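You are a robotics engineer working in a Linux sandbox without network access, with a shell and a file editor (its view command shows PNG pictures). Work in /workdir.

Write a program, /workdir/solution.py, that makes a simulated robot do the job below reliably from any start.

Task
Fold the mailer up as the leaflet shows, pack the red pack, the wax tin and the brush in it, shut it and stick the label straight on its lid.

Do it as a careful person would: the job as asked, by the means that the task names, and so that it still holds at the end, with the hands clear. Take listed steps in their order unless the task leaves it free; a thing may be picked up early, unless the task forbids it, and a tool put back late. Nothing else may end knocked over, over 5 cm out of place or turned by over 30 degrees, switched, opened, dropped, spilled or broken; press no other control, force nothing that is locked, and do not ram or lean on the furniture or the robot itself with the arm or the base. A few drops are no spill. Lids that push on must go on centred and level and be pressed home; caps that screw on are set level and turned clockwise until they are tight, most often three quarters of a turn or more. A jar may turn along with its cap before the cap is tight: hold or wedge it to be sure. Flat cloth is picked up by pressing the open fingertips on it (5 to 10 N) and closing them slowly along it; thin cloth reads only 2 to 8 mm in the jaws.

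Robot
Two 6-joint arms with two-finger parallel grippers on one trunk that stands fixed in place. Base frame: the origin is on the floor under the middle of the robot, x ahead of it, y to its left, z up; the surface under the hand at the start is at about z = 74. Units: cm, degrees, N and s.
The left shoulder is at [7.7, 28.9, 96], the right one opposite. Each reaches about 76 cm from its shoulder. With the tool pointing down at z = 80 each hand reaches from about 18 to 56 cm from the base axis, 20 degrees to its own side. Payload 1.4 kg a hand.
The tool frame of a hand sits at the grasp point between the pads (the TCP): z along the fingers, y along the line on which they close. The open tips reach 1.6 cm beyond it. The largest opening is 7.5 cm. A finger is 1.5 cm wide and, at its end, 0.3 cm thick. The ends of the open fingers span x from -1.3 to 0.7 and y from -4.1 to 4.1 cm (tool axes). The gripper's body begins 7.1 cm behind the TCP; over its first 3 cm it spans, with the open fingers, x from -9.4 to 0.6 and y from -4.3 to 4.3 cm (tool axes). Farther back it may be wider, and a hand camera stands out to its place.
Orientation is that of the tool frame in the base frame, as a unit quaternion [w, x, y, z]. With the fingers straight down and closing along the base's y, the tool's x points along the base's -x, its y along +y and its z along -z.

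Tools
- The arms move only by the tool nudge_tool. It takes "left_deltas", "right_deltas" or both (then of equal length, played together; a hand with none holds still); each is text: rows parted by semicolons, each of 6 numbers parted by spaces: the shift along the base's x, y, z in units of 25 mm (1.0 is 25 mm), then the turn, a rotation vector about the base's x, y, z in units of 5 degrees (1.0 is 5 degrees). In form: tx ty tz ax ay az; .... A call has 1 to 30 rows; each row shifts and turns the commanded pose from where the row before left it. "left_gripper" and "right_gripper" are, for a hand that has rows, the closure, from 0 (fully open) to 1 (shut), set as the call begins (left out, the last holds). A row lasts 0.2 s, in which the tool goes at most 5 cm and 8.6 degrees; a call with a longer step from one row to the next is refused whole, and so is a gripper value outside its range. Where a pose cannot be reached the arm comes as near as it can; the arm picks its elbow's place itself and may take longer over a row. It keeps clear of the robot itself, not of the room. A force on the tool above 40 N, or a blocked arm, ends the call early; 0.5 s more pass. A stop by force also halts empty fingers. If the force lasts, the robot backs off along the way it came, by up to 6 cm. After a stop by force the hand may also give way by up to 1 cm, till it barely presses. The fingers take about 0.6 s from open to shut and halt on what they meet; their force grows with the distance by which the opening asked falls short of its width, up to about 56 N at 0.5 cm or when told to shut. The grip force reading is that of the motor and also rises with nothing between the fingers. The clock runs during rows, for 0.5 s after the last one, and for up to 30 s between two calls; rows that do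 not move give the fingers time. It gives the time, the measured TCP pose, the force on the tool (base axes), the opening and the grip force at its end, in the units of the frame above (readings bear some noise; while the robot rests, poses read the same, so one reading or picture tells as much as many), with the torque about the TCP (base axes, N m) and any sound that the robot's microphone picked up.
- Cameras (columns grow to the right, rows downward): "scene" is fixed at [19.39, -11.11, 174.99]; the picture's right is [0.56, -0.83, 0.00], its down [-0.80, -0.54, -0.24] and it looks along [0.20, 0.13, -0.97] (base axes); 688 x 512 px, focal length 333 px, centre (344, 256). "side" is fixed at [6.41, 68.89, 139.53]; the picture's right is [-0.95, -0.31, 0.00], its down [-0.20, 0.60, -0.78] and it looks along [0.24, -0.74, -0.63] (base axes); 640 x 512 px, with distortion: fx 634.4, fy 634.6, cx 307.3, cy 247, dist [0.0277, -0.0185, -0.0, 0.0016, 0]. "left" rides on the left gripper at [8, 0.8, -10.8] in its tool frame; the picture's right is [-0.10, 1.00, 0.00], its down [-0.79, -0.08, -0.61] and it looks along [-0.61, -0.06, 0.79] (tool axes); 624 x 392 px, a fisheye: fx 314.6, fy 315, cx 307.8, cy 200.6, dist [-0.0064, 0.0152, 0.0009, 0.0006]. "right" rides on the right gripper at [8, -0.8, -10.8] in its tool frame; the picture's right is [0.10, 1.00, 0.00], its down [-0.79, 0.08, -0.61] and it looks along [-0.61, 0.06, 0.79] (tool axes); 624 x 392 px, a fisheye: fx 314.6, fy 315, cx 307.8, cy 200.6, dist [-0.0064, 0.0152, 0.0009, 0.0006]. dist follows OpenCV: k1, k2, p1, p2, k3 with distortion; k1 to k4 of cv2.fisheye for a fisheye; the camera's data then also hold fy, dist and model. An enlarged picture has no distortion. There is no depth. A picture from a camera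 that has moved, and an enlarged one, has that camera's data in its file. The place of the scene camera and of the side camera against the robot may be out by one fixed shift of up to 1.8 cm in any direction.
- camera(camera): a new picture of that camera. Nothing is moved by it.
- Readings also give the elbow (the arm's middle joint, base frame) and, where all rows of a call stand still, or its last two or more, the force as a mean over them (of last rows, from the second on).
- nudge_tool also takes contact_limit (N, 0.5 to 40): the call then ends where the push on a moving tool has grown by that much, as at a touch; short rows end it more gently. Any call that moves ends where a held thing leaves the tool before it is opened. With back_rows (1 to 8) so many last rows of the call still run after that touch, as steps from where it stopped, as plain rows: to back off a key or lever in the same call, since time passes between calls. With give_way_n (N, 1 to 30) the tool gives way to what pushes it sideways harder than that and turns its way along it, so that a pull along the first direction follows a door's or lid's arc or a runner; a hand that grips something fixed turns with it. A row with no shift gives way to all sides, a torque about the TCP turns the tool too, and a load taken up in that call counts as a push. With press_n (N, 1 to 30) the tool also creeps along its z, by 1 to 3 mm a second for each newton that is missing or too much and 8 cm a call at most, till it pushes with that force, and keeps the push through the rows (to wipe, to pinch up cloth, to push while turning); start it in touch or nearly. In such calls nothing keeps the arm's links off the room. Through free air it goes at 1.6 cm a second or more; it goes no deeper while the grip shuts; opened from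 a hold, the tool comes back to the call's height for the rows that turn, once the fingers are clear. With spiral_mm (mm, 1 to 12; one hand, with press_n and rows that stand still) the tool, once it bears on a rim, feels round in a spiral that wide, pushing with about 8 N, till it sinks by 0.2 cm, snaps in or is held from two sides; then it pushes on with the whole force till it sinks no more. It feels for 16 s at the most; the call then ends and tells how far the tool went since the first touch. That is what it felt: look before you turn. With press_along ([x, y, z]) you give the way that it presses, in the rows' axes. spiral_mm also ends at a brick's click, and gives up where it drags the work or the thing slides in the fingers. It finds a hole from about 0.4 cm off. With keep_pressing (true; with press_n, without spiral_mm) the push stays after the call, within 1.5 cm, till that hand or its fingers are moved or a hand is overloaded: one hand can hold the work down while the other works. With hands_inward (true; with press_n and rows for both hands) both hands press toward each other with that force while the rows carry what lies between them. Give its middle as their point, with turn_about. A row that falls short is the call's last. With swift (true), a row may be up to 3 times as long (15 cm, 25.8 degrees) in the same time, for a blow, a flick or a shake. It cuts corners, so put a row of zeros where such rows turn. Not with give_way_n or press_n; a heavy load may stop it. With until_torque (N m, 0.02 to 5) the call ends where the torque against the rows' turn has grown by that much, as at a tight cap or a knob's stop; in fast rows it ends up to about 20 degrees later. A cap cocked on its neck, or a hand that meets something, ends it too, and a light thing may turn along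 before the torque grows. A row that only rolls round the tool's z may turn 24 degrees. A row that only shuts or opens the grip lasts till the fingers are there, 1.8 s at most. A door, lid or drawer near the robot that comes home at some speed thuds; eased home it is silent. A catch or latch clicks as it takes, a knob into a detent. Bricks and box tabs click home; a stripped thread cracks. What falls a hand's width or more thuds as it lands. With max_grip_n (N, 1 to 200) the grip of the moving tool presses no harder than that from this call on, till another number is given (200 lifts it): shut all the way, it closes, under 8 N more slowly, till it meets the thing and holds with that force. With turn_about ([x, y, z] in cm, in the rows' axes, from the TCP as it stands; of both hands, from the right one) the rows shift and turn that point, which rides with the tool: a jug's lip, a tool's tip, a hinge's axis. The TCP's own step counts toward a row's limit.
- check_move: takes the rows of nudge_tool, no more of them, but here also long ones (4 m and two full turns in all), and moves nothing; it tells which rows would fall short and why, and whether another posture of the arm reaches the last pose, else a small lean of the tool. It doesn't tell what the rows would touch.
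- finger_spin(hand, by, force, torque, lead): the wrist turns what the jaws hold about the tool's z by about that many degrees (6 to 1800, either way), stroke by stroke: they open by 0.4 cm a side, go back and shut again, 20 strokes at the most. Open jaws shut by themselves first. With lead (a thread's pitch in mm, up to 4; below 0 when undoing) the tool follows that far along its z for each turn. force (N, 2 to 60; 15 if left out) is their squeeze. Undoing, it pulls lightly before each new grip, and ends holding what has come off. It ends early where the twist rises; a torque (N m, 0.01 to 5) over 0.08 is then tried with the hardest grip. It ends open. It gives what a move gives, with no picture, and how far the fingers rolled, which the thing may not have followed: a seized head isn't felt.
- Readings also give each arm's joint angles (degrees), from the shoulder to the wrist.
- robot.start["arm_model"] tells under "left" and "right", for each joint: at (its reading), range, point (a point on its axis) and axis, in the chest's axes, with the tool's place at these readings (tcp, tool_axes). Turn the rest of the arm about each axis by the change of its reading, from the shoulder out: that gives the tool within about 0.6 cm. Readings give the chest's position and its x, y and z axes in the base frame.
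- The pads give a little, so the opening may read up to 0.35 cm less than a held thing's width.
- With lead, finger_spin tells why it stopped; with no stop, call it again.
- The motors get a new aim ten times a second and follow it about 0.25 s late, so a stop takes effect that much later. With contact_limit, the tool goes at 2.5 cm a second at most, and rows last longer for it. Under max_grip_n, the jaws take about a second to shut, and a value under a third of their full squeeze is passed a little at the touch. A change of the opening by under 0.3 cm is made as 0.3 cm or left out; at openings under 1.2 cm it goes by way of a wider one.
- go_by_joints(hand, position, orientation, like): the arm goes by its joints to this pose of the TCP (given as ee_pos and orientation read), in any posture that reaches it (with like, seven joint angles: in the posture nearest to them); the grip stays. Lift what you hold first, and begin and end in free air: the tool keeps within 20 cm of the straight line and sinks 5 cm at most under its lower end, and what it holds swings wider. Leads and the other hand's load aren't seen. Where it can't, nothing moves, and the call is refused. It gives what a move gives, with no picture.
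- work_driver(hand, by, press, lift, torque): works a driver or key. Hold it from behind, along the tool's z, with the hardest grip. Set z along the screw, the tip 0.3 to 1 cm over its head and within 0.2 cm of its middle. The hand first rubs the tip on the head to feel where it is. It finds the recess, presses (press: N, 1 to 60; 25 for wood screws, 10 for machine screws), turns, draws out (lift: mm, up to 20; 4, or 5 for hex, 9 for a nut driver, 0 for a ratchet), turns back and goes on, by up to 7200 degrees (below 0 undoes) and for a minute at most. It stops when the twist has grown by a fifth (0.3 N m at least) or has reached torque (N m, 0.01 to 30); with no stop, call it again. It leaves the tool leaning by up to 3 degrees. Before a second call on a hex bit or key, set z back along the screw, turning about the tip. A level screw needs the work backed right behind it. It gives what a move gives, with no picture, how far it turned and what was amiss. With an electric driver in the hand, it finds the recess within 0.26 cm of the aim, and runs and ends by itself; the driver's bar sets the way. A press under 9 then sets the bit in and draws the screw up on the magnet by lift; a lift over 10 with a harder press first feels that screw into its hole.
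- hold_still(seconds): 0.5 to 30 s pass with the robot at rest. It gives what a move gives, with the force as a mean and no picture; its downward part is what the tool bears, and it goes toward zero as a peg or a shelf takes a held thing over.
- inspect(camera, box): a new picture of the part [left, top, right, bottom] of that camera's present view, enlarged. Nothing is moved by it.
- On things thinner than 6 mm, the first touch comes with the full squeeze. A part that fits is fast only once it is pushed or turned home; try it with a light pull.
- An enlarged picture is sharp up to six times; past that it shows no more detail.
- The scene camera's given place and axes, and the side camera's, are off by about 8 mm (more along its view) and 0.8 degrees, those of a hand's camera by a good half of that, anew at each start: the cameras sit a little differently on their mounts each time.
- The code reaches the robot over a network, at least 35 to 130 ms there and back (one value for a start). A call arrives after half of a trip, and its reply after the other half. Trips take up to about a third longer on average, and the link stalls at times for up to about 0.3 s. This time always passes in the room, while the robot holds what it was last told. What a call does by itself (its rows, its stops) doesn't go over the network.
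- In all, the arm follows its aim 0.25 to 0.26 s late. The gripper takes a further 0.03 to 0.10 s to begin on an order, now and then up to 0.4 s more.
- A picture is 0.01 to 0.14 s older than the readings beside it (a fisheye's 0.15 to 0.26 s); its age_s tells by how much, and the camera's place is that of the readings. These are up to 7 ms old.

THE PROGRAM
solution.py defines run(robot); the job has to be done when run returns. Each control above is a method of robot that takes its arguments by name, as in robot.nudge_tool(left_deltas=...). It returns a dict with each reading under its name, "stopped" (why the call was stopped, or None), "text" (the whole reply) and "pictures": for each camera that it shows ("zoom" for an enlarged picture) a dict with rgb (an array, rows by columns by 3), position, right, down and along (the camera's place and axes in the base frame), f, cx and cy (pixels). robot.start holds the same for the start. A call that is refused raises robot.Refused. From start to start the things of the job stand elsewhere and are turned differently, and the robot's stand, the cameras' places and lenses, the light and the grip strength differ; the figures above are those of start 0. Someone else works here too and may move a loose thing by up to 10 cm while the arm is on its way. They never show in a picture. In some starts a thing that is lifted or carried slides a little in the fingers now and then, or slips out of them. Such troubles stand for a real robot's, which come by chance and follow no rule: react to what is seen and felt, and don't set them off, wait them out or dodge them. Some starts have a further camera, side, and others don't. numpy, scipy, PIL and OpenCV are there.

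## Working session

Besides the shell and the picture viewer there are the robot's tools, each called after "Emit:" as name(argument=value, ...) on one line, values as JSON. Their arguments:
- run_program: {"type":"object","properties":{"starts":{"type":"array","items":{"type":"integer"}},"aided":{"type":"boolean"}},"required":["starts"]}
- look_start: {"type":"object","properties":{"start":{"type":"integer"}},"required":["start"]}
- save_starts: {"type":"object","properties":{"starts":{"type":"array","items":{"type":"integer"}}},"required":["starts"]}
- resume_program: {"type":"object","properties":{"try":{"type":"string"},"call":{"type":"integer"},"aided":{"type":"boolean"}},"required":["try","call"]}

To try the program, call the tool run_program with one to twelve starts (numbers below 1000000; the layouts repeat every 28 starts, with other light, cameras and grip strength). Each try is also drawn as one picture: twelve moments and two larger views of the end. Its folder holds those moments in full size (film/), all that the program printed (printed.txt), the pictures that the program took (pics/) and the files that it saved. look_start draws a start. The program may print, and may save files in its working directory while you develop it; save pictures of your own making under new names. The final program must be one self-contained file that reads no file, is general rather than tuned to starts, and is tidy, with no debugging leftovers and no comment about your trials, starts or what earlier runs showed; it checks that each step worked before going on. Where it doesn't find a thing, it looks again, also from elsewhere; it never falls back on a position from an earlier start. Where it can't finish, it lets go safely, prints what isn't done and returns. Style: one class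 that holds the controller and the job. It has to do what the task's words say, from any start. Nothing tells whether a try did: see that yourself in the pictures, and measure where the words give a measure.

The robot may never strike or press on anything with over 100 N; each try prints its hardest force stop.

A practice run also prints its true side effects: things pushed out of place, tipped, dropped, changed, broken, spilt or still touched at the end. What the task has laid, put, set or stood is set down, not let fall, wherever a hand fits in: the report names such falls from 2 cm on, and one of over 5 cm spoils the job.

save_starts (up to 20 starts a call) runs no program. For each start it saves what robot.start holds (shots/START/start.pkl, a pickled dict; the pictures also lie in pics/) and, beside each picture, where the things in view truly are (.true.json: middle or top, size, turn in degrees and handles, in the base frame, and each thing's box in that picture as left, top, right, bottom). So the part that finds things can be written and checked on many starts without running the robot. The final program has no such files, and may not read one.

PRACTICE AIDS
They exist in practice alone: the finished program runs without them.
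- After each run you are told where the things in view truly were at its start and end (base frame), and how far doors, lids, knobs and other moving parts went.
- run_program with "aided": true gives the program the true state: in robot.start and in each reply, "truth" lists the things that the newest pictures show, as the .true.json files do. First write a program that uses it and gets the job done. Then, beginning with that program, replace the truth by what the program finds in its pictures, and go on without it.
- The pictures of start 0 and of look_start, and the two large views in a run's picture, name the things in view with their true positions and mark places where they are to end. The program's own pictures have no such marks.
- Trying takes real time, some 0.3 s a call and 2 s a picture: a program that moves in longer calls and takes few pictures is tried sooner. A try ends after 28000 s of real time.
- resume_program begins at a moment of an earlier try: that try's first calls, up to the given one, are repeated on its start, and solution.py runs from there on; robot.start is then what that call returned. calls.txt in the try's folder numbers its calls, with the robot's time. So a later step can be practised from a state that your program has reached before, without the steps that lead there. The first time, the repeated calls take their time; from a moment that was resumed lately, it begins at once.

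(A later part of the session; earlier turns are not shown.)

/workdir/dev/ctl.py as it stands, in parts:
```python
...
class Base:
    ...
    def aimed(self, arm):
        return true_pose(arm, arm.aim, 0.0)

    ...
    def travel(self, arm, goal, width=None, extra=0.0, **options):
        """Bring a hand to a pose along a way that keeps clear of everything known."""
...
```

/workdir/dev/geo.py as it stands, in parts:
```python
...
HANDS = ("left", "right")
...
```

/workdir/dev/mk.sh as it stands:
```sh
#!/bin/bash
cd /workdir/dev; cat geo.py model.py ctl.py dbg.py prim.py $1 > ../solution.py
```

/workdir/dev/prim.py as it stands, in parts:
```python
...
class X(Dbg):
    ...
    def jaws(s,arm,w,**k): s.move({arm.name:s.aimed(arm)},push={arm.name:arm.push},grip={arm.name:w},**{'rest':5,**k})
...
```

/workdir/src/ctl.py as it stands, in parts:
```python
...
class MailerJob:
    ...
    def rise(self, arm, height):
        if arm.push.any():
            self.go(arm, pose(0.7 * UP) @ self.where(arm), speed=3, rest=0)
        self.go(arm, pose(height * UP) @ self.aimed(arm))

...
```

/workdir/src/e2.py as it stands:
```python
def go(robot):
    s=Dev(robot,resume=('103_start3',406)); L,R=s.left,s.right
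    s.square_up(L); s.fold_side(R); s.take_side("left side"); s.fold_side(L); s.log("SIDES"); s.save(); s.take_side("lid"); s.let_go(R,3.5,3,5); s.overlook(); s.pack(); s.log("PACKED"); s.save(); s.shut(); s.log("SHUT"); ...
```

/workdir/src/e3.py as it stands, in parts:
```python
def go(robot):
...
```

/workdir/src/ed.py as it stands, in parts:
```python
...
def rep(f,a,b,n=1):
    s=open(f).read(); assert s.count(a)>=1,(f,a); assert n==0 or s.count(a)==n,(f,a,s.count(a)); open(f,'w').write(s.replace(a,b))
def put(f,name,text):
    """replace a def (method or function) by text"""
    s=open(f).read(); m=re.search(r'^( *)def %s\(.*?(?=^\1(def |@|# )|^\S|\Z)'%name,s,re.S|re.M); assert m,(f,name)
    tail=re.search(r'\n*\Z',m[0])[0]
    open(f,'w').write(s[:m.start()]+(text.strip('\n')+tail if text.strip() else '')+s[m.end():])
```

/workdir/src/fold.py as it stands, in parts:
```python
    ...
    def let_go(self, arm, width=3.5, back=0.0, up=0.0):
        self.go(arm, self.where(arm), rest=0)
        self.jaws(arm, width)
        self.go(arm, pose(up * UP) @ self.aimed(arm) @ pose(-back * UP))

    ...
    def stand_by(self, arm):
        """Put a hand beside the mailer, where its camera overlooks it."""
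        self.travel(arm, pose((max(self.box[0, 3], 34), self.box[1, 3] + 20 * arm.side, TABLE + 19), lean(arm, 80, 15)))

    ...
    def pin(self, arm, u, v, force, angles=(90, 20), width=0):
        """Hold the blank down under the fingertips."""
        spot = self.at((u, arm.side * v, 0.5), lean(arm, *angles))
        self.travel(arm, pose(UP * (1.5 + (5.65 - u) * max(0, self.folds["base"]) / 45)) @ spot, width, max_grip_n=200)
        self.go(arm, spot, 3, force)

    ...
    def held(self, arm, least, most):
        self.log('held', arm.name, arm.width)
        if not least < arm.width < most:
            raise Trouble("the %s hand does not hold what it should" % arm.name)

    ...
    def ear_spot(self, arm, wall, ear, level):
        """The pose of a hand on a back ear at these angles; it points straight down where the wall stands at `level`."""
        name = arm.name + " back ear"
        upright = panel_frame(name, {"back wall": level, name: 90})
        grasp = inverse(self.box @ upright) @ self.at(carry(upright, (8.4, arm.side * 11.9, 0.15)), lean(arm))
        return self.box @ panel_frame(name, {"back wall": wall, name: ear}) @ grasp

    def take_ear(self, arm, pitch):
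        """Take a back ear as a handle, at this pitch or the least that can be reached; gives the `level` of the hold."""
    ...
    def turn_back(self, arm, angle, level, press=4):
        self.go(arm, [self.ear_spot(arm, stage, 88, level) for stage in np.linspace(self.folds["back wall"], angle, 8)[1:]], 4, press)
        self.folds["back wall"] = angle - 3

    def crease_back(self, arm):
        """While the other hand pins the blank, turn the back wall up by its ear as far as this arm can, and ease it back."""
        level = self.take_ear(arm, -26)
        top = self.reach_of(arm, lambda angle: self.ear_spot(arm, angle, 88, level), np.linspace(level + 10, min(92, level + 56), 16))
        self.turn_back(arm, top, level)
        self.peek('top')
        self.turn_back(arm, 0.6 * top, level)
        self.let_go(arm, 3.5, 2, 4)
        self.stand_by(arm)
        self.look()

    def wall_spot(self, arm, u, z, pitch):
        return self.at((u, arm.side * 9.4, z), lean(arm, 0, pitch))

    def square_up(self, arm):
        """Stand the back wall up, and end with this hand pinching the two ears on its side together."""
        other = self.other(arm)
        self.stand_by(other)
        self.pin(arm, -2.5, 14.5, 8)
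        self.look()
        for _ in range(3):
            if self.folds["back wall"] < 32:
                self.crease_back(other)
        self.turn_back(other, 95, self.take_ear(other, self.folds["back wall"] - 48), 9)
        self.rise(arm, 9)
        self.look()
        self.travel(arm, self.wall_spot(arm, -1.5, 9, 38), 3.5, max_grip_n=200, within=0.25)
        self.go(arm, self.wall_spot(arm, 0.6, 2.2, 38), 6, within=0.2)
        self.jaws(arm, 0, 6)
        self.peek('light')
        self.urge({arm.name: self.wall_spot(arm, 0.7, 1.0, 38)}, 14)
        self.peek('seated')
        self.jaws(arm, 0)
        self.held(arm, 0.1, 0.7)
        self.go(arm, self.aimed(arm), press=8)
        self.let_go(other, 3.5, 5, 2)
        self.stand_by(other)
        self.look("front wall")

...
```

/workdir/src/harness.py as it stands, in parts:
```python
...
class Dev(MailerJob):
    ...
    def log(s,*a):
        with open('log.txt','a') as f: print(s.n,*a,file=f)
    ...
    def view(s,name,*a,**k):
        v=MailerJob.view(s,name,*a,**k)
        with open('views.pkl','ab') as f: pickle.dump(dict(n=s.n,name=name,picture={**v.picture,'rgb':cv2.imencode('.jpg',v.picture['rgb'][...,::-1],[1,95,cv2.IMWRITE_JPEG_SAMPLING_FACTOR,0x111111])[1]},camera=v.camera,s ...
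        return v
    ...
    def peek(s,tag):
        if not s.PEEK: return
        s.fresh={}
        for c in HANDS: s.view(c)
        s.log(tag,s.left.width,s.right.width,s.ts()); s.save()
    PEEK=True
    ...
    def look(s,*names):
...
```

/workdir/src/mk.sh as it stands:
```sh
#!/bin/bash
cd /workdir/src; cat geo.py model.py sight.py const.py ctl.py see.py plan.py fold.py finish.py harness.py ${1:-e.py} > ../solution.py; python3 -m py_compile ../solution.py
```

```bash
cd /workdir/src; cat r.sh lg.sh e.py; cat model.py | head -90; grep -n "def tuck_in" -A48 ../dev/prim.py; grep -n "def roll_over" -A30 ../dev/prim.py
```

```text
#!/bin/bash
# r.sh run_start call 'code'
cd /workdir/src; printf "def go(robot):\n    s=Dev(robot,resume=('%03d_start%s',%s)); L,R=s.left,s.right\n    %s\n" $((10#${1%_*})) ${1#*_} $2 "$3" > e2.py; ./mk.sh e2.py
#!/bin/bash
# lg.sh run_start from to
d=$(ls -d /workdir/runs/$(printf %03d $((10#${1%_*})))_start${1#*_}); echo "## $1"
awk -v a=${2:-0} -v b=${3:-99999} '{if ($1 ~ /^[0-9]+$/) n=$1} n>=a && n<=b' $d/log.txt | sed -E 's/(\.[0-9]{2})[0-9]+/\1/g; s/np.float64|array//g; s/ +/ /g; s/\[ /[/g; s/ \]/]/g; s/ t0 / /; s/look //; s/'"'"'//g' | tr '\n' '|' ; echo
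def go(robot):
    s=Dev(robot); t=time.time()
    for f in (s.calibrate,s.survey,s.fold_up,s.pack,s.shut,s.label): f(); s.log('DONE',f.__name__); s.save()
    print(s.n,time.time()-t)


UP = vec(0, 0, 1)
CARD = 0.3
LID = 6.45
TIP = vec(-0.25, 0, 1.55)
FINGER_ENDS = np.array([(0.52, -3.9, 1.43), (0.52, 3.9, 1.43)])


def tip_at(point, rotation, tip=TIP):
    """The tool pose that puts a point of the hand on the given point."""
    return pose(np.asarray(point, float) - rotation @ tip, rotation)


def mailer_panels():
    """The blank in its own frame (x toward the lid, y to the left): parent, hinge and outline of each panel.

    The base's hinge is its rear edge, about which the lid's weight can tip it up.
    """
    panels = {}

    def add(name, parent, out, distance, outline):
        out = vec(*out, 0)
        panels[name] = SimpleNamespace(parent=parent, out=out, axis=np.cross(out, UP), point=out * distance + UP * CARD / 2,
                                       outline=np.array(outline, float), length=(np.array(outline) @ out[:2]).max() - distance)

    def whole(half):
        return half + [(x, -y) for x, y in half[::-1]]

    add("base", None, (-1, 0), -5.65, whole([(-5.65, 9.82), (5.65, 9.82)]))
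    add("front wall", "base", (-1, 0), 5.65, whole([(-10.9, 0.3), (-11.3, 0.9), (-11.9, 1.15), (-11.9, 9.5), (-5.65, 9.5)]))
    add("back wall", "base", (1, 0), 5.65, whole([(5.65, 9.5), (11.95, 9.5)]))
    add("lid", "back wall", (1, 0), 11.95, whole([(11.95, 8.7), (22.6, 8.7)]))
    add("tuck flap", "lid", (1, 0), 22.6, whole([(22.6, 8.15), (26, 8.15), (27.1, 7.85), (27.95, 7.05), (28.3, 5.9)]))
    for hand, side in zip(HANDS, (1, -1)):
        ear = np.array([(5.95, 9.5), (5.95, 14.2), (6.3, 14.65), (10.2, 14.65), (11.5, 12.3), (11.75, 9.5)])
        for name, parent, distance, outline in (
                ("front ear", "front wall", 9.5, ear * (-1, 1)), ("back ear", "back wall", 9.5, ear),
                ("outer wall", "base", 9.82, [(-5.75, 9.82), (-5.75, 16.13), (5.75, 16.13), (5.75, 9.82)]),
                ("wall top", hand + " outer wall", 16.13, [(-5.35, 16.13), (-5.32, 16.8), (5.32, 16.8), (5.35, 16.13)]),
                ("inner wall", hand + " wall top", 16.8, [(-5.32, 16.8), (-5.05, 22.8), (5.05, 22.8), (5.32, 16.8)]),
                ("lid wing", "lid", 8.7, [(12.2, 8.7), (12.5, 10.3), (13.4, 11.7), (14.7, 12.9), (16.6, 14), (20.2, 14), (21.9, 8.7)])):
            add(hand + " " + name, parent, (0, side), distance, np.multiply(outline, (1, side)))
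    return panels


PANELS = mailer_panels()


@lru_cache(4096)
def hinge_motion(name, angle):
    return about(PANELS[name].point, PANELS[name].axis * angle)


def panel_frame(name, folds):
    """The motion that takes a panel from the flat blank to where the folds put it."""
    return np.eye(4) if name is None else panel_frame(PANELS[name].parent, folds) @ hinge_motion(name, folds.get(name, 0.0))


def beside(panel, along, distance, height):
    """A point at some distance outside a panel's hinge."""
    return np.r_[(panel.point + panel.out * distance)[:2] + along, height]


def block(xs, ys, zs):
    return np.array(np.meshgrid(xs, ys, zs), float).reshape(3, -1).T


@lru_cache(None)
def panel_points(name, step=0.7):
    """Points all over a panel of the flat blank."""
    outline = PANELS[name].outline
    rim = [np.linspace(a, b, int(np.linalg.norm(b - a) / step) + 2) for a, b in zip(outline, np.roll(outline, 1, 0))]
    grid = block(*(np.arange(low, high, 1.5 * step) for low, high in zip(outline.min(0), outline.max(0))), 0)[:, :2]
    inner = [p for p in grid if cv2.pointPolygonTest(outline.astype(np.float32), tuple(p), False) > 0]
    return np.insert(np.vstack(rim + inner), 2, CARD / 2, 1)


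@lru_cache(None)
def hand_parts(side, width):
    """Convex pieces of a hand in its tool frame; the first two are the fingertips."""
    cuts = ((1.55, -1.0, 0.3), (0, -1.8, 0.6), (-3, -5.2, 1.6), (-5.5, -9.5, 2.4))
    parts = [np.vstack([block((heel, 0.5), (k * width / 2, k * (width / 2 + thick)), z) for z, heel, thick in pair])
             for pair in zip(cuts, cuts[1:]) for k in (1, -1)]
    parts += [block((-9.4, 0.6), (-4.3, 4.3), (-10.5, -5.5)), block((-7, -2), (-5.25 - width / 2, 0), (-7.5, -5)),
              block((-7.2, -1.6), (-2.8, 2.8), (-21, -10.5)), block((-2, 9), (-1.5, 1.5), (-13.5, -11.5)),
              block((7.5, 10.5), (0.8 * side - 1.5, 0.8 * side + 1.5), (-13.5, -10.5))]
    return [ConvexHull(part) for part in parts]


119:    def tuck_in(s,arm):
120-        sd=arm.side; cams=('side',arm.name); w=5
121-        P=lambda v,z,roll,w=0,p=32:s.P((0,sd*v,z),O(arm,0,p,roll),(.3,sd*w/2,1.55))
122-        s.go(arm,[P(20,11,35,w),P(19,6,35,w)],grip=w,within=.25)
123-        s.go(arm,[P(13.5,7.5,35,w),P(11.2,6.3,30,w),P(10.2,4.6,22,w)],speed=5); s.tr('over',*cams); s.see('',arm.name)
124-        s.go(arm,P(10,4.4,0,w),speed=5); s.tr('down',*cams)
125-        for w,z in ((4,3.4),(3,2.7),(2,2.2),(0,2)):
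126-            s.go(arm,P(10,z,0,max(w,1)),speed=5,grip=w,max_grip_n=25,rest=4)
127-        s.tr('w%.2f'%arm.width,*cams)
128-        for r in (12,-6,0):
129-            s.go(arm,P(10,2,r,1),speed=3,rest=4); s.tr('r%d w%.2f'%(r,arm.width),arm.name)
130-        s.jaws(arm,4,max_grip_n=200); s.tr('open',*cams)
131-    def flatten(s,arm,H,out,L,R):
132-        H,out=np.array(H,float),np.array(out,float); r=L-1.4; P=lambda x,z:s.P(H+out*x+UP*(z+.75*abs(R[2,0])),R)
133-        s.go(arm,[P(3.2,L+2),P(3.2,r)],grip=0,within=.3)
134-        path=[P(r*cs(a)[0],.4+r*cs(a)[1]) for a in np.linspace(90,178,6)]
135-        s.go(arm,path,speed=5); s.go(arm,path[-1],push=-UP*8,rest=6); s.tr('flat',arm.name); s.go(arm,path[::-1]+[P(3,r),P(3,L+2)])
136-    def sweep(s,arm,H,out,L,R0,R1,a0=15,a1=175,w=0):
137-        H,out=np.array(H,float),np.array(out,float); mix=lambda t:turn(turn_of(R1@R0.T)*np.clip(t,0,1))@R0
138-        tip=vec(-.25,np.sign(R0[:,1]@out)*w/2,1.55); r=L-1.5; P=lambda x,z,R:s.P(H+out*x+UP*(z+.75*abs(R[2,0])+.3*abs(R[2,1])),R,tip)
139-        pts=[(L+1.2,.4),(L-.7,.5)]+[(L*cs(a)[0]-.8,L*cs(a)[1]-.5) for a in (20,35,50,65,78)]
140-        s.go(arm,[P(pts[0][0],L+2,R0),P(*pts[0],R0)],grip=w,within=.2)
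141-        path=[P(*p,R0) for p in pts[1:]]+[P(-.6,r,mix(.5))]
142-        path+=[P(r*cs(a)[0],.5+r*cs(a)[1],R1) for a in np.linspace(110,a1,5)]
143-        s.go(arm,path,speed=5)
144-        s.show('swept',[arm.name],tip); s.tr('swept',arm.name); s.go(arm,path[:-6:-1]+[P(3,r,R1),P(3,L+2,R1)])
145-    def fe(s,side): print(' FE BE',*[carry(inverse(s.true_box),s.things['mailer %s %s ear'%(side,n)]['centre']) for n in('front','back')])
146-    def both_ears(s,arm,p=30,u=.9):
147-        P=lambda u,z:s.P((u,arm.side*9.35,z),O(arm,0,p)); cams=('side',arm.name)
148-        s.go(arm,P(u-2,9),grip=3.5,max_grip_n=200,within=.25); s.go(arm,P(u,2.4),speed=6,within=.2)
149-        s.jaws(arm,0,max_grip_n=8,rest=8); s.tr('both %.2f'%arm.width,*cams); s.fe(arm.name)
150-        for z,F in((1.9,5),(1.4,8),(1.1,10)):
151-            s.go(arm,P(u,z),push=-UP*F,speed=3); s.tr('drag',*cams); s.fe(arm.name); s.show('',[arm.name])
152-        s.jaws(arm,0,max_grip_n=200)
153-    def urge(s,arm,T,most=16,**k):
154-        F=-arm.push[2]
155-        for _ in range(6):
156-            s.go(arm,T,push=-UP*F,speed=4,**k); short=s.where(arm)[2,3]-T[2,3]
157-            if abs(short)<.35 or (F>=most and short>0) or (F<=0 and short<0): break
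158-            F=np.clip(F+np.clip(3*short,-5,3),0,most)
159-        return 'F%.0f e%.1f'%(F,short)
160-def need(b,name,lo):
161-    a=b.things['mailer '+name]['now']
162-    if a<lo: raise Trouble('%s %s'%(name,a))
163-def hold_top(b,arm):
164-    P=lambda z:b.P((5.65,arm.side*4.5,z),O(arm,90,35))
165-    b.travel(arm,P(25),4,max_grip_n=200,within=.25); b.go(arm,P(19.8)); b.jaws(arm,0); b.go(arm,P(19.6),push=-UP*7,speed=3)
166-def wing(s,arm,p=55,keep=False):
167-    sd=arm.side; R=O(arm,90,p); w=5.4; tip=(-.5,np.sign(R[0,1])*w/2*-1,1.55); P=lambda u,v,z=11.8:s.P((u,sd*v,z),R,tip)
108:    def roll_over(s,arm):
109-        sd=arm.side; cams=('side',arm.name)
110-        P=lambda v,z,roll,w=0,p=30:s.P((0,sd*v,z),O(arm,0,p,roll),(.3,sd*w/2,1.55))
111-        o=s.left if sd<0 else s.right; G=s.aimed(o)
112-        s.go(arm,[P(24.5,8,42,0,10),P(24.5,1.2,42,0,10)],grip=0,within=.25)
113-        s.go(o,s.box@about(vec(0,-sd*10,0),(sd*9,0,0))@inverse(s.box)@G,speed=3); s.tr('tilted',*cams); print(s.things['mailer %s inner wall'%arm.name]['centre'])
114-        s.go(arm,[P(20.5,1.4,42,0,10),P(20.3,3.5,42,0,10)],speed=5); s.tr('under',*cams)
115-        s.go(o,G,push=-UP*8)
116-        s.go(arm,[P(18,7.3,42,0,12),P(14.5,9.9,38,0,25)],speed=5); s.tr('scooped',*cams)
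117-        s.go(arm,[P(10,10.8,35),P(7,10,30),P(5.5,8,25)],speed=5); s.tr('pushed',*cams)
118-        s.go(arm,[P(8,11,30),P(13,13,35),P(19,14,35)]); s.tr('rest',*cams)
119-    def tuck_in(s,arm):
120-        sd=arm.side; cams=('side',arm.name); w=5
121-        P=lambda v,z,roll,w=0,p=32:s.P((0,sd*v,z),O(arm,0,p,roll),(.3,sd*w/2,1.55))
122-        s.go(arm,[P(20,11,35,w),P(19,6,35,w)],grip=w,within=.25)
123-        s.go(arm,[P(13.5,7.5,35,w),P(11.2,6.3,30,w),P(10.2,4.6,22,w)],speed=5); s.tr('over',*cams); s.see('',arm.name)
124-        s.go(arm,P(10,4.4,0,w),speed=5); s.tr('down',*cams)
125-        for w,z in ((4,3.4),(3,2.7),(2,2.2),(0,2)):
126-            s.go(arm,P(10,z,0,max(w,1)),speed=5,grip=w,max_grip_n=25,rest=4)
127-        s.tr('w%.2f'%arm.width,*cams)
128-        for r in (12,-6,0):
129-            s.go(arm,P(10,2,r,1),speed=3,rest=4); s.tr('r%d w%.2f'%(r,arm.width),arm.name)
130-        s.jaws(arm,4,max_grip_n=200); s.tr('open',*cams)
131-    def flatten(s,arm,H,out,L,R):
132-        H,out=np.array(H,float),np.array(out,float); r=L-1.4; P=lambda x,z:s.P(H+out*x+UP*(z+.75*abs(R[2,0])),R)
133-        s.go(arm,[P(3.2,L+2),P(3.2,r)],grip=0,within=.3)
134-        path=[P(r*cs(a)[0],.4+r*cs(a)[1]) for a in np.linspace(90,178,6)]
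135-        s.go(arm,path,speed=5); s.go(arm,path[-1],push=-UP*8,rest=6); s.tr('flat',arm.name); s.go(arm,path[::-1]+[P(3,r),P(3,L+2)])
136-    def sweep(s,arm,H,out,L,R0,R1,a0=15,a1=175,w=0):
137-        H,out=np.array(H,float),np.array(out,float); mix=lambda t:turn(turn_of(R1@R0.T)*np.clip(t,0,1))@R0
138-        tip=vec(-.25,np.sign(R0[:,1]@out)*w/2,1.55); r=L-1.5; P=lambda x,z,R:s.P(H+out*x+UP*(z+.75*abs(R[2,0])+.3*abs(R[2,1])),R,tip)
```

```bash
cd /workdir/src; cat ed.py; cat see.py | sed -n 1,149p
```

```text
import re
def rep(f,a,b,n=1):
    s=open(f).read(); assert s.count(a)>=1,(f,a); assert n==0 or s.count(a)==n,(f,a,s.count(a)); open(f,'w').write(s.replace(a,b))
def put(f,name,text):
    """replace a def (method or function) by text"""
    s=open(f).read(); m=re.search(r'^( *)def %s\(.*?(?=^\1(def |@|# )|^\S|\Z)'%name,s,re.S|re.M); assert m,(f,name)
    tail=re.search(r'\n*\Z',m[0])[0]
    open(f,'w').write(s[:m.start()]+(text.strip('\n')+tail if text.strip() else '')+s[m.end():])

    # Seeing

    def view(self, name, points=None):
        """A new picture of a camera, enlarged around the points if any are given."""
        hidden = [cloud for arm in self.arms.values() for cloud in robot_cover(arm, self.where(arm), arm.name == name)]
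        if name in HANDS:
            return make_view(self.robot.camera(camera=name)["pictures"][name], self.camera(self.arms[name]), hidden)
        if points is None:
            picture = self.robot.camera(camera=name)["pictures"][name]
        else:
            whole = self.robot.start["pictures"][name]
            pixels = project(whole, self.scene_error @ camera_pose(whole), points)
            size = vec(*whole["rgb"].shape[1::-1])
            low = np.clip(pixels.min(0) - 0.05 * whole["f"], 0, size - 60)
            high = np.clip(pixels.max(0) + 0.05 * whole["f"], low + 60, size)
            picture = self.robot.inspect(camera=name, box=[int(x) for x in (*low, *high)])["pictures"]["zoom"]
        return make_view(picture, self.scene_error @ camera_pose(picture), hidden)

    def camera(self, arm):
        return self.where(arm) @ shifted(arm.mount, arm.errors[6:12])

    def look(self, *names):
        """Measure where the mailer is and how it is folded; the named folds have been worked on."""
        views = [self.view(name, self.mailer_points(self.box)) for name in self.cameras]
        place, names = place_of(self.box), ("base", "back wall", *names)
        fit = fit_mailer(views, [place], self.folds, names)
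        if fit.share < 0.8:
            places = place + block((0, -5, 5, -10, 10), (0, -5, 5, -10, 10), (0, -20, 20))
            names += ("front wall", "left outer wall", "right outer wall", "lid")
            fit = max(fit, fit_mailer(views, places, self.folds, names), key=lambda fit: fit.share)
        if fit.share < 0.55 or fit.count < 40:
            raise Trouble("the mailer cannot be made out")
        self.box, self.folds = fit.box, fit.folds
        return fit

    def find_blank(self):
        for arm in self.arms.values():
            self.travel(arm, pose((33, 30 * arm.side, 97), lean(arm, 60, 3)), 7.5)
        places = block(np.arange(20, 51, 5), np.arange(-15, 26, 5), np.arange(-40, 41, 20))
        self.box = on_table(*search_mailer([self.view(name) for name in ("scene", *HANDS)], places, self.folds))

    def calibrate(self):
        """Learn the errors of both arms and their cameras from views of the flat blank."""
        self.find_blank()
        sightings, pictures, rims = [], {name: [] for name in HANDS}, mailer_rims({})
        for arm, poses in ((self.left, STUDY_POSES), (self.right, STUDY_POSES), (self.left, STUDY_POSES[1:3])):
            self.park(self.other(arm))
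            for x, y, z, *angles in poses:
                try:
                    self.travel(arm, pose((max(self.box[0, 3], 31) + x, self.box[1, 3] + arm.side * y, TABLE + z), lean(arm, *angles)))
                except Trouble:
                    continue
                view = self.view(arm.name)
                fit = place_camera(view, carry(self.box, rims), 10 if len(pictures[arm.name]) < 2 else 4)
                if fit.count > 50 and fit.share > 0.8:
                    doubt = 0.1 * np.linalg.inv(fit.weight + 1e-4 * np.eye(6)) + np.diag(np.repeat([0.05, 0.1], 3) ** 2)
                    sightings.append((arm, arm.angles, arm.way, inverse(self.box) @ fit.camera, np.linalg.cholesky(np.linalg.inv(doubt)).T))
                    pictures[arm.name].append(view.picture)
                    if len(pictures[arm.name]) in (1, 2, 3, 6):
                        self.solve_errors(sightings)
            if len(pictures[arm.name]) < 7 or sightings[-1][0] is not arm:
                raise Trouble("the %s camera did not see the mailer well enough" % arm.name)
            arm.tips = find_fingertips(pictures[arm.name], shifted(arm.mount, arm.errors[6:12]))
            misfit = self.solve_errors(sightings)
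        self.log('calibrated', misfit, len(sightings))
        if misfit > 2:
            raise Trouble("the views of the mailer do not agree")
        self.calibrate_scene()
        self.park(self.left)
        self.calibrate_scene()

    def calibrate_scene(self):
        rims = carry(self.box, mailer_rims(self.folds))
        view = self.view("scene", rims[:, 0])
        fit = place_camera(view, rims, 2)
        self.log('scene', fit.count, fit.share, fit.terms)
        if fit.count > 100 and fit.share > 0.8:
            self.scene_error = fit.camera @ inverse(camera_pose(view.picture))
            self.cameras = ("scene", *HANDS)

    def solve_errors(self, sightings):
        loads = [weight_torques(arm, angles) for arm, angles, *_ in sightings]

        def misses(terms):
            box, errors = on_table(*terms[:3]), dict(zip(HANDS, terms[3:].reshape(2, -1)))
            found = [(errors[name] - ERROR_MEAN) / ERROR_SPREAD for name in HANDS]
            mounts = {name: shifted(arm.mount, errors[name][6:12]) for name, arm in self.arms.items()}
            for (arm, angles, way, camera, weight), load in zip(sightings, loads):
                found.append(weight @ difference(true_pose(arm, angles, way, errors[arm.name], load) @ mounts[arm.name], box @ camera))
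            for name, arm in self.arms.items():
                if arm.tips is not None:
                    found.append((project(self.robot.start["pictures"][name], mounts[name], FINGER_ENDS) - arm.tips).ravel())
            return np.concatenate(found)

        best = least_squares(misses, np.r_[place_of(self.box), self.left.errors, self.right.errors], loss="soft_l1", f_scale=2, ftol=1e-3)
        self.box, (self.left.errors, self.right.errors) = on_table(*best.x[:3]), best.x[3:].reshape(2, -1)
        return np.sqrt(np.mean(best.fun ** 2))

    def scan(self, arm):
        views = []
        for x, y, yaw in SURVEY_POSES:
            try:
                self.travel(arm, pose((x, y * arm.side, 95), lean(arm, yaw, 10)), 7.5, max_grip_n=200)
            except Trouble:
                continue
            views.append(self.view(arm.name))
        self.park(arm)
        return views

    def survey(self):
        """Find the label feeder, the leaflet and the things to pack."""
        views = self.scan(self.left) + self.scan(self.right) + [self.view(name) for name in self.cameras[:-2]]
        left = GRID[..., 1] > self.box[1, 3] + 8
        for name in ("label feeder", *ITEMS):
            frame = find_thing(views, name, ~left if name in ITEMS else left & (GRID[..., 0] > 22))
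            if frame is not None:
                self.things[name] = frame
        self.bare = top_view(views, "table", 0) > 0.5
        self.things["leaflet"] = find_leaflet(views, self.box)

    def hover(self, arm, point):
        """Bring a hand over a point, with its camera on it."""
        obstacles, heading = self.obstacles(arm), heading_of(point - arm.points[0])
        for distance in (11, 17):
            for yaw, pitch in ((0, np.clip(point[0] - 42, 5, 25)), (40, 5), (80, 5), (0, 40), (40, -15), (80, -15)):
                rotation = lean(arm, yaw - arm.side * heading, pitch)
                goal = pose(point - rotation @ (-0.5, 0, distance), rotation)
                angles = self.postures(arm, goal)
                if angles is not None and angles[2] < 140 and room(arm, angles, 7.5, obstacles) > 2:
                    return self.travel(arm, goal, 7.5, max_grip_n=200)

    def locate(self, name):
        """Look at an item from close by; if it is not there any more, look for it all over the table."""
        arm = self.right
        for _ in range(4):
            frame = None
            if name in self.things:
                self.hover(arm, carry(self.things[name], UP))
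                frame = find_thing([self.view(arm.name)], name, np.linalg.norm(GRID - self.things[name][:3, 3], axis=-1) < 14)
            if frame is not None and np.hypot(*(frame - self.things[name])[:2, 3]) < 2.5:
                self.things[name] = frame
                return
            self.things.pop(name, None)
            if frame is None:
                frame = find_thing(self.scan(arm) + [self.view(camera) for camera in self.cameras[:-2]], name, True)
            if frame is not None:
                self.things[name] = frame
        raise Trouble("the %s was not found" % name)
```

```bash
cd /workdir/src; cat > /tmp/p.py <<'E'
from ed import *
put('fold.py','square_up','''
    def square_up(self, arm):
        """Stand the back wall up hand over hand, and end with this hand pinching the two ears on its side together."""
        other = self.other(arm)
        self.stand_by(arm)
        self.pin(other, -2.5, 14.5, 8)
        self.look()
        level = self.take_ear(arm, -14)
        self.turn_back(arm, min(level + 48, 64), level)
        self.rise(other, 9)
        self.look()
        level = self.take_ear(other, self.folds["back wall"] - 50)
        self.let_go(arm, 3.5, 5, 2)
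        self.turn_back(other, min(level + 49, 96), level, 9)
        self.look()
        self.travel(arm, self.wall_spot(arm, -1.5, 9, 38), 3.5, max_grip_n=200, within=0.25)
        self.go(arm, self.wall_spot(arm, 0.5, 1.2, 38), 6, within=0.2)
        self.jaws(arm, 0)
        self.held(arm, 0.1, 0.7)
        self.go(arm, self.aimed(arm), press=8)
        self.let_go(other, 3.5, 5, 2)
        self.stand_by(other)
        self.look("front wall")
''')
rep('fold.py','min(92, level + 56), 16)','min(92, level + 49), 16)')
rep('fold.py','(8.4, arm.side * 11.9, 0.15)','(8.4, arm.side * 12.4, 0.15)')
rep('harness.py',"for c in HANDS: s.view(c)\n        s.log(tag,s.left.width,s.right.width,[","for c in ('scene',h): s.view(c)\n        s.log(tag,s.left.width,s.right.width,[")
E
python3 /tmp/p.py 2>&1 || (cp /tmp/p.py p_.py && python3 p_.py); ./r.sh 103_3 363 "s.arrange('right side'); s.square_up(L); s.fine('sq'); s.clicked=False; s.curl_side(R); s.fine('curl'); s.clamp_side(R); s.fine('end')"; ./lg.sh 103_3 340 370
```

```text
Traceback (most recent call last):
  File "/tmp/p.py", line 1, in <module>
    from ed import *
ModuleNotFoundError: No module named 'ed'
## 103_3
342 [40.4 4.3 0.8] |346 held left 0.24|351 held right 0.98| Trouble right hand out of reach, approached as far as the arm can row 1 (row 1: the arm cant take that pose send|352 STOP 138.0 127.0 [insist, insist, step, jaws, move]|363 [40.7 5.7 -0.2] RFE=100|369 [40.7 5.7 -0.2] | Trouble right hand out of reach, approached as far as the arm can row 1 (row 1: the arm cant take that pose send|
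```

Emit:
resume_program(try="103_start3", call=363, aided=true)

```text
start 3: the program ran to its end; ended at 780 s after 103 calls; force stops 0; side effects: so mailer left front ear is still touched; so mailer left back ear is still touched; so mailer right side is still touched; so mailer right inner is still touched; picture: runs/108_start3/film.png
truly, at the start (base frame, cm): mailer middle [42.1, 8.6, 74.2], turned -94.0 degrees; red pack middle [34.1, -25.9, 74.8], turned -70.0 degrees; mailer inside top [42.5, 8.6, 74.3], turned -94.0 degrees; wax tin middle [60.7, -16.7, 74.8], turned -27.0 degrees; brush middle [45.8, -23.2, 74.9], turned 109.0 degrees; label middle [43.4, 37.8, 81.5], turned -65.0 degrees; mailer front wall middle [33.3, 9.3, 74.2], turned to 0.0 degrees (shut 90.0, open 0.0); mailer left front ear middle [34.3, 21.2, 74.2], turned to -0.0 degrees (shut 90.0, open 0.0); mailer right inner wall middle [40.6, -11.2, 74.2], turned to 0.0 degrees (shut 90.0, open 0.0); mailer right front ear middle [32.5, -2.7, 74.2], turned to -0.0 degrees (shut 90.0, open 0.0); mailer right wall top middle [40.8, -7.8, 74.2], turned to 0.0 degrees (shut 90.0, open 0.0); mailer right outer wall middle [41.1, -4.3, 74.2], turned to -0.0 degrees (shut 90.0, open 0.0); mailer left outer wall middle [43.1, 21.6, 74.2], turned to -0.0 degrees (shut 90.0, open 0.0); mailer left wall top middle [43.3, 25.1, 74.2], turned to 0.0 degrees (shut 90.0, open 0.0); mailer left inner wall middle [43.6, 28.5, 74.2], turned to 0.0 degrees (shut 90.0, open 0.0); mailer right back ear middle [49.8, -4.0, 74.1], turned to 0.0 degrees (shut 90.0, open 0.0)
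truly, at the end (base frame, cm): mailer middle [38.5, 5.3, 74.2], turned -91.0 degrees; red pack middle [51.1, -42.2, 74.8], turned -106.0 degrees; mailer inside top [38.9, 5.3, 74.4], turned -91.0 degrees; wax tin middle [60.7, -16.7, 74.8], turned -27.0 degrees; brush middle [52.9, -30.5, 74.9], turned 89.0 degrees; label middle [43.4, 37.8, 81.5], turned -65.0 degrees; mailer right front ear middle [34.6, -4.1, 77.5], turned to 90.0 degrees (shut 90.0, open 0.0); mailer right inner wall middle [38.3, -3.9, 77.7], turned to 119.2 degrees (shut 90.0, open 0.0); mailer right outer wall middle [38.2, -4.5, 77.3], turned to 90.4 degrees (shut 90.0, open 0.0); mailer left front ear middle [35.0, 14.9, 77.7], turned to 89.1 degrees (shut 90.0, open 0.0); mailer right wall top middle [38.3, -4.2, 80.6], turned to 60.4 degrees (shut 90.0, open 0.0); mailer left back ear middle [41.8, 14.8, 77.3], turned to 88.7 degrees (shut 90.0, open 0.0); mailer left outer wall middle [38.8, 18.3, 74.4], turned to 0.5 degrees (shut 90.0, open 0.0); mailer right back ear middle [41.4, -4.3, 77.1], turned to 89.9 degrees (shut 90.0, open 0.0); mailer left wall top middle [38.8, 21.8, 74.5], turned to 0.2 degrees (shut 90.0, open 0.0); mailer front wall middle [32.3, 5.4, 77.3], turned to 80.9 degrees (shut 90.0, open 0.0)
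truly, parts that move: mailer front wall turns from 90 (shut) to 0 (open) degrees: 0 at the start, 0 to 148.4 on the way, 80.9 at the end; mailer left front ear turns from 90 (shut) to 0 (open) degrees: -0 at the start, -28 to 172 on the way, 89.1 at the end; mailer right inner wall turns from 90 (shut) to 0 (open) degrees: 0 at the start, 0 to 123.8 on the way, 119.2 at the end; mailer right front ear turns from 90 (shut) to 0 (open) degrees: -0 at the start, -28 to 172 on the way, 90 at the end; mailer right wall top turns from 90 (shut) to 0 (open) degrees: 0 at the start, 0 to 68.5 on the way, 60.4 at the end; mailer right outer wall turns from 90 (shut) to 0 (open) degrees: -0 at the start, -0.1 to 90.4 on the way, 90.4 at the end; mailer left outer wall turns from 90 (shut) to 0 (open) degrees: -0 at the start, -0 to 7.9 on the way, 0.5 at the end; mailer left wall top turns from 90 (shut) to 0 (open) degrees: 0 at the start, 0 to 0.2 on the way, 0.2 at the end
{'go_by_joints': 0.8, 'nudge_tool': 242.7, 'inspect': 2.0, 'camera': 13.7} 4
```

```bash
cd /workdir/src; ./lg.sh 108_3
```

```text
## 108_3
371 [40.7 5.7 -0.2] |374 level 6.03|374 held left 0.21|380 [39.8 6. 0.8] BW=53 LBE=88|383 level 50.0|383 held right 0.21|390 [39.1 5.8 -0.2] BW=92 RBE=87|394 held left 0.21|402 [39.1 5.8 -0.2] LFE=90|404 sq 0.21 3.5 [77.6, 92.4, 0.0, 0.4, -0.0] t 0 [0.5 9.3 1.3] [-0.2 -19.6 17.5]|422 curled 0.28 0.0 [39.8 7.6 1.8] LBE=92 LFE=93 RBE=89 RFE=125 RIW=58 ROW=77 RWT=51|425 curl 0.24 0.0 [78.6, 92.1, 76.8, 36.1, 30.2] t 0 [0.6 9.9 1.3] [0.5 -21.2 9.1]|446 rolled 0.21 0.84 [39.1 5.6 -1.2] t1 FW=80 LBE=89 LFE=89 RFE=90 RIW=121 ROW=90 RWT=58|446 held right 0.84|464 pressed 0.21 0.88 [39.2 5.6 -1.2] t1 RIW=119 RWT=60|466 end 0.21 0.88 [80.9, 92.1, 90.4, 60.4, 119.2] t 1 [0.9 9.4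 1.5] [-2.4 -10. 1.7]|
```

```bash
cd /workdir; grep -l "click, click" runs/*/printed.txt runs/*/log.txt 2>/dev/null | head; for f in $(grep -l "click" runs/0[0-7]*/printed.txt runs/0[0-7]*/log.txt 2>/dev/null | head -5); do echo "== $f"; grep -B5 -A1 -m1 "click" $f | cut -c1-190; d=$(dirname $f); tail -12 $d/solution.py | cut -c1-220; done
```

```text
runs/068_start11/printed.txt
== runs/068_start11/printed.txt
r8 w1.11 401 (37.0 -4.2 0.2 y-1 t0) LBE=90 LFE=90 LIW=109 LWT=69
r0 w0.90 403 (37.0 -4.1 0.2 y0 t0) LWT=71
SAVE clamped call 404
F10 e0.5 w0.91 411 (37.0 -4.1 0.1 y0 t0) LIW=107 LWT=73
F15 e0.1 w0.94 416 (37.0 -4.1 0.1 y-1 t0) LIW=101 LWT=80
SOUND 417 heard: click, click
F15 e0.2 w0.94 418 (37.0 -4.1 0.1 y-1 t0)
        s.go(arm,P(10,2.7,r,1),speed=3,rest=4,grip=0,max_grip_n=25); s.tr('r%d w%.2f'%(r,arm.width),arm.name)
    s.jaws(arm,0,max_grip_n=12); b.save('clamped')
    for z in (2.2,1.7,1.2):
        o=s.urge(arm,P(10,z,0,1),24); s.tr(o+' w%.2f'%arm.width,*cams)
    s.go(arm,s.where(arm)); s.jaws(arm,4,max_grip_n=200); s.tr('open',*cams); b.save('latched')
    b.up(L,8); b.let_go(R); b.see('free','side','left','right','scene'); b.save('free')
    for arm in (L,R):
        Q=lambda v,z,p=8:b.P((-.7,arm.side*v,z),O(arm,90,p))
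        b.go(arm,Q(9.3,9),grip=3,within=.2); b.go(arm,Q(9.3,7.3),within=.2)
        for F in (10,25):
            b.go(arm,Q(9.3,6.7),push=(0,0,-F),speed=3); b.tr('F%d'%F,arm.name); b.show('',[arm.name])
        b.up(arm,4); b.go(arm,Q(18,12)); b.tr('free',arm.name,'side')
```

```bash
cd /workdir; head -22 runs/068_start11/printed.txt | cut -c1-150; tail -24 runs/068_start11/solution.py | head -12 | cut -c1-200
```

```text
 399 (37.0 -4.3 0.1 y-1 t0) LBE=92 LFE=92 LIW=88 LOW=90 LWT=80 RBE=90 RFE=90 RIW=104 ROW=90 RWT=77
r8 w1.11 401 (37.0 -4.2 0.2 y-1 t0) LBE=90 LFE=90 LIW=109 LWT=69
r0 w0.90 403 (37.0 -4.1 0.2 y0 t0) LWT=71
SAVE clamped call 404
F10 e0.5 w0.91 411 (37.0 -4.1 0.1 y0 t0) LIW=107 LWT=73
F15 e0.1 w0.94 416 (37.0 -4.1 0.1 y-1 t0) LIW=101 LWT=80
SOUND 417 heard: click, click
F15 e0.2 w0.94 418 (37.0 -4.1 0.1 y-1 t0)
open 421 (37.0 -4.1 0.1 y-1 t0)
SAVE latched call 421
free 429 (37.1 -4.1 0.1 y-1 t0) RIW=102
SAVE free call 429
F10 437 (37.4 -4.2 0.1 y-3 t0) LIW=99
 l [-0.86  9.47  6.45] e [-0.15 -0.07 -0.16] F [0.2, -0.6, 12.8] 3.02
F25 439 (37.4 -4.2 0.1 y-3 t0) LWT=81
 l [-1.13  9.64  6.13] e [-0.4   0.09 -0.49] F [1.6, 0.1, 27.1] 3.02
free 444 (37.4 -4.2 0.1 y-3 t0)
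SOUND 449 heard: click, click
F10 450 (37.4 -4.2 0.1 y-3 t0) FW=89 L=-2 RIW=98 RWT=82
 r [-1.03 -9.55  6.39] e [-0.32  0.   -0.23] F [-1.8, 0.2, 15.2] 2.94
F25 452 (37.4 -4.2 0.2 y-3 t0)
 r [-1.38 -9.71  5.99] e [-0.65 -0.15 -0.62] F [-1.8, 0.8, 26.1] 2.94
        for _ in range(6):
            s.go(arm,T,push=-UP*F,speed=4,**k); short=s.where(arm)[2,3]-T[2,3]
            if abs(short)<.35 or (F>=most and short>0) or (F<=0 and short<0): break
            F=np.clip(F+np.clip(3*short,-5,3),0,most)
        return 'F%.0f e%.1f'%(F,short)
def need(b,name,lo):
    a=b.things['mailer '+name]['now']
    if a<lo: raise Trouble('%s %s'%(name,a))
def go(robot):
    b=s=X(robot,('067',398)); L,R=b.left,b.right; b.see('','left'); cams=('left',); sd=1; arm=L
    P=lambda v,z,roll,w=0,p=16:s.P((-2.3,sd*v,z),O(arm,0,p,roll),(.3,sd*w/2,1.55))
    for r in (8,0):
```

```bash
cd /workdir/src; ./lg.sh 106_3 420 450; ls ../runs/108_start3/pics | tail -32 | tr '\n' ' '; cat v2.py
```

```text
## 106_3
423 [40. 5.3 -2.2] BW=81 ERR [-0. -0.7 0.2]|428 light 0.28 0.21 [39.8 5.3 -1.2] LBE=99 RFE=102|436 seated 0.38 0.21 [39.9 5.3 -2.2] LFE=100|437 held left 0.24|445 [39.9 5.2 -2.2] FW=82 LBE=94 LFE=94 RFE=100|
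436_right.json 436_right.png 447_zoom.json 447_zoom.png 448_left.json 448_left.png 449_right.json 449_right.png 450_scene.json 450_scene.png 451_right.json 451_right.png 468_left.json 468_left.png 469_right.json 469_right.png 472_scene.json 472_scene.png 473_right.json 473_right.png 493_left.json 493_left.png 494_right.json 494_right.png 512_left.json 512_left.png 513_right.json 513_right.png 514_scene.json 514_scene.png 515_right.json 515_right.png # v2.py run cols scale n n n ...
from lib import *
a=sys.argv[1:]; ims=[]
for d in recs(a[0]):
    if str(d['n']) in a[3:]:
        im=mk(d).picture['rgb'].copy(); im=(255*(im/255.)**.7).astype(np.uint8); cv2.putText(im,'%d %s'%(d['n'],d['name']),(5,25),0,.9,(255,255,0),2); ims.append(im)
show(ims,int(a[1]),float(a[2]))
```

```bash
cd /workdir; python3 -c "
import cv2,numpy as np
ims=[cv2.imread('runs/108_start3/pics/%s.png'%n) for n in ('448_left','449_right','493_left','494_right')]
ims=[(255*(i/255.)**.7).astype(np.uint8) for i in ims]
cv2.imwrite('tmp/a.png',np.vstack([np.hstack(ims[:2]),np.hstack(ims[2:])]))"
```

```text
(no output)
```

View /workdir/tmp/a.png

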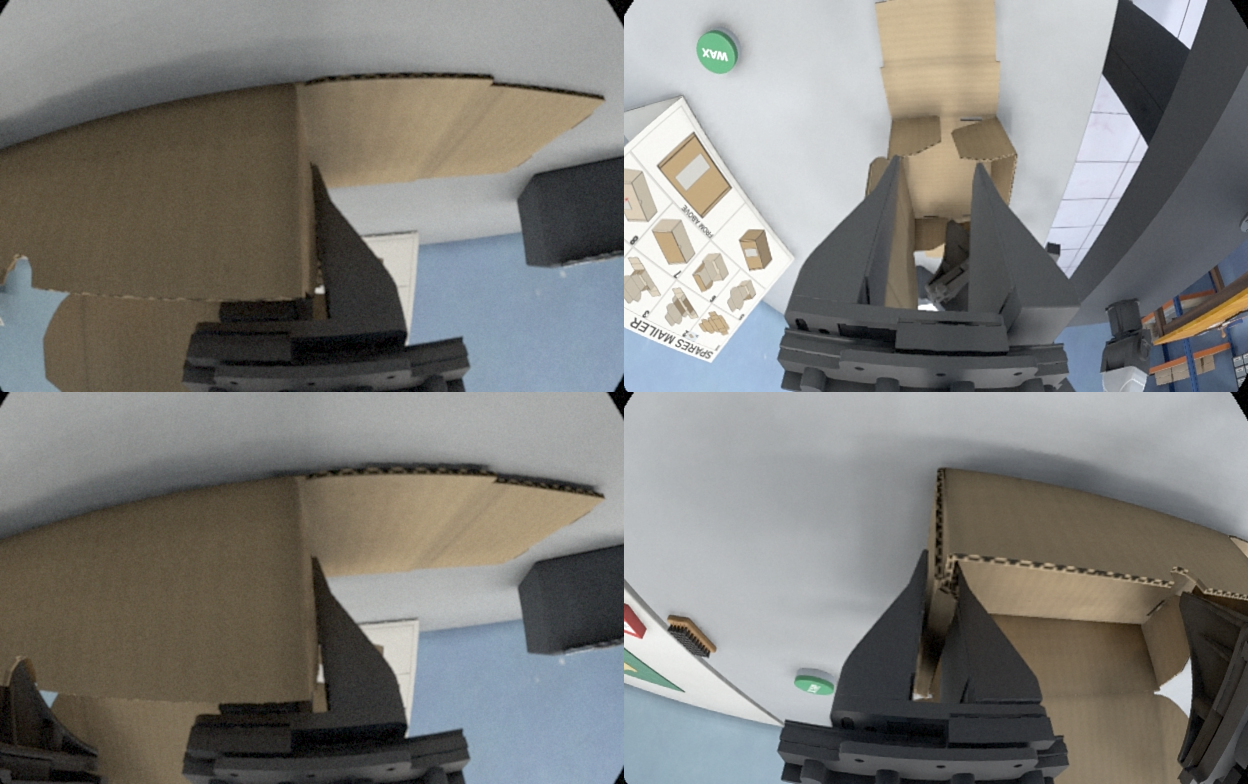

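```bash
cd /workdir/src; ./r.sh 108_3 390 "arm=L; other=R; W=s.wall_spot
    s.travel(arm, W(arm, -1.5, 9, 42), 3.5, max_grip_n=200, within=0.25)
    s.go(arm, W(arm,-1,3,42),6,within=.2); s.jaws(arm,0,10); s.fine('front','left')
    s.urge({arm.name:W(arm,-.5,1.2,42)},8); s.fine('down','left'); s.let_go(arm,2); s.fine('open','left')
    s.go(arm, W(arm,0.3,2.6,42),6,within=.2); s.jaws(arm,0,7); s.fine('light','left')
    s.urge({arm.name:W(arm,.6,1.0,42)},12); s.fine('seated','left'); s.jaws(arm,0); s.fine('firm','left')
    s.go(arm, s.aimed(arm), press=8); s.let_go(other, 3.5, 5, 2); s.stand_by(other); s.look('front wall'); s.fine('sq')
    s.clicked=False; s.curl_side(R); s.fine('curl'); s.clamp_side(R); s.fine('end')"
```

```text
(no output)
```

Emit:
resume_program(try="108_start3", call=390, aided=true)

```text
start 3: the program ran to its end; ended at 783 s after 84 calls; force stops 0; side effects: so mailer front is still touched; so mailer left front ear is still touched; so mailer left back ear is still touched; so mailer right side is still touched; so mailer right inner is still touched; picture: runs/109_start3/film.png
truly, at the start (base frame, cm): mailer middle [42.1, 8.6, 74.2], turned -94.0 degrees; red pack middle [34.1, -25.9, 74.8], turned -70.0 degrees; mailer inside top [42.5, 8.6, 74.3], turned -94.0 degrees; wax tin middle [60.7, -16.7, 74.8], turned -27.0 degrees; brush middle [45.8, -23.2, 74.9], turned 109.0 degrees; label middle [43.4, 37.8, 81.5], turned -65.0 degrees; mailer front wall middle [33.3, 9.3, 74.2], turned to 0.0 degrees (shut 90.0, open 0.0); mailer left front ear middle [34.3, 21.2, 74.2], turned to -0.0 degrees (shut 90.0, open 0.0); mailer right inner wall middle [40.6, -11.2, 74.2], turned to 0.0 degrees (shut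 90.0, open 0.0); mailer right front ear middle [32.5, -2.7, 74.2], turned to -0.0 degrees (shut 90.0, open 0.0); mailer right wall top middle [40.8, -7.8, 74.2], turned to 0.0 degrees (shut 90.0, open 0.0); mailer right outer wall middle [41.1, -4.3, 74.2], turned to -0.0 degrees (shut 90.0, open 0.0); mailer left outer wall middle [43.1, 21.6, 74.2], turned to -0.0 degrees (shut 90.0, open 0.0); mailer left wall top middle [43.3, 25.1, 74.2], turned to 0.0 degrees (shut 90.0, open 0.0); mailer left inner wall middle [43.6, 28.5, 74.2], turned to 0.0 degrees (shut 90.0, open 0.0); mailer right back ear middle [49.8, -4.0, 74.1], turned to 0.0 degrees (shut 90.0, open 0.0)
truly, at the end (base frame, cm): mailer middle [40.8, 7.2, 74.2], turned -85.0 degrees; red pack middle [51.1, -42.2, 74.8], turned -106.0 degrees; mailer inside top [41.2, 7.2, 74.3], turned -85.0 degrees; wax tin middle [60.7, -16.7, 74.8], turned -27.0 degrees; brush middle [52.9, -30.5, 74.9], turned 89.0 degrees; label middle [43.4, 37.8, 81.5], turned -65.0 degrees; mailer left front ear middle [36.9, 16.3, 77.1], turned to 92.7 degrees (shut 90.0, open 0.0); mailer right front ear middle [38.6, -2.5, 77.1], turned to 89.4 degrees (shut 90.0, open 0.0); mailer left back ear middle [43.0, 16.8, 77.1], turned to 92.7 degrees (shut 90.0, open 0.0); mailer left outer wall middle [39.6, 20.2, 74.2], turned to 0.6 degrees (shut 90.0, open 0.0); mailer right inner wall middle [41.5, -0.6, 79.2], turned to 138.0 degrees (shut 90.0, open 0.0); mailer right wall top middle [41.7, -2.9, 80.8], turned to -6.6 degrees (shut 90.0, open 0.0); mailer right outer wall middle [41.7, -2.7, 77.3], turned to 87.4 degrees (shut 90.0, open 0.0); mailer left wall top middle [39.3, 23.6, 74.2], turned to 0.2 degrees (shut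 90.0, open 0.0); mailer front wall middle [35.3, 6.7, 77.3], turned to 91.6 degrees (shut 90.0, open 0.0); mailer left inner wall middle [39.0, 27.0, 74.3], turned to -0.0 degrees (shut 90.0, open 0.0)
truly, parts that move: mailer front wall turns from 90 (shut) to 0 (open) degrees: 0 at the start, 0 to 92.4 on the way, 91.6 at the end; mailer left front ear turns from 90 (shut) to 0 (open) degrees: -0 at the start, -0 to 97.5 on the way, 92.7 at the end; mailer right inner wall turns from 90 (shut) to 0 (open) degrees: 0 at the start, 0 to 138 on the way, 138 at the end; mailer right front ear turns from 90 (shut) to 0 (open) degrees: -0 at the start, -0 to 100 on the way, 89.4 at the end; mailer right wall top turns from 90 (shut) to 0 (open) degrees: 0 at the start, -6.7 to 22.5 on the way, -6.6 at the end; mailer right outer wall turns from 90 (shut) to 0 (open) degrees: -0 at the start, -0.1 to 87.4 on the way, 87.4 at the end; mailer left outer wall turns from 90 (shut) to 0 (open) degrees: -0 at the start, -0 to 8.3 on the way, 0.6 at the end; mailer left wall top turns from 90 (shut) to 0 (open) degrees: 0 at the start, 0 to 0.2 on the way, 0.2 at the end
FAILED Trouble('the right hand does not hold what it should') [('go', 1923), ('clamp_side', 1534), ('held', 1396)]
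{'nudge_tool': 204.7, 'camera': 13.7, 'inspect': 0.5, 'tr': 1} 2
```

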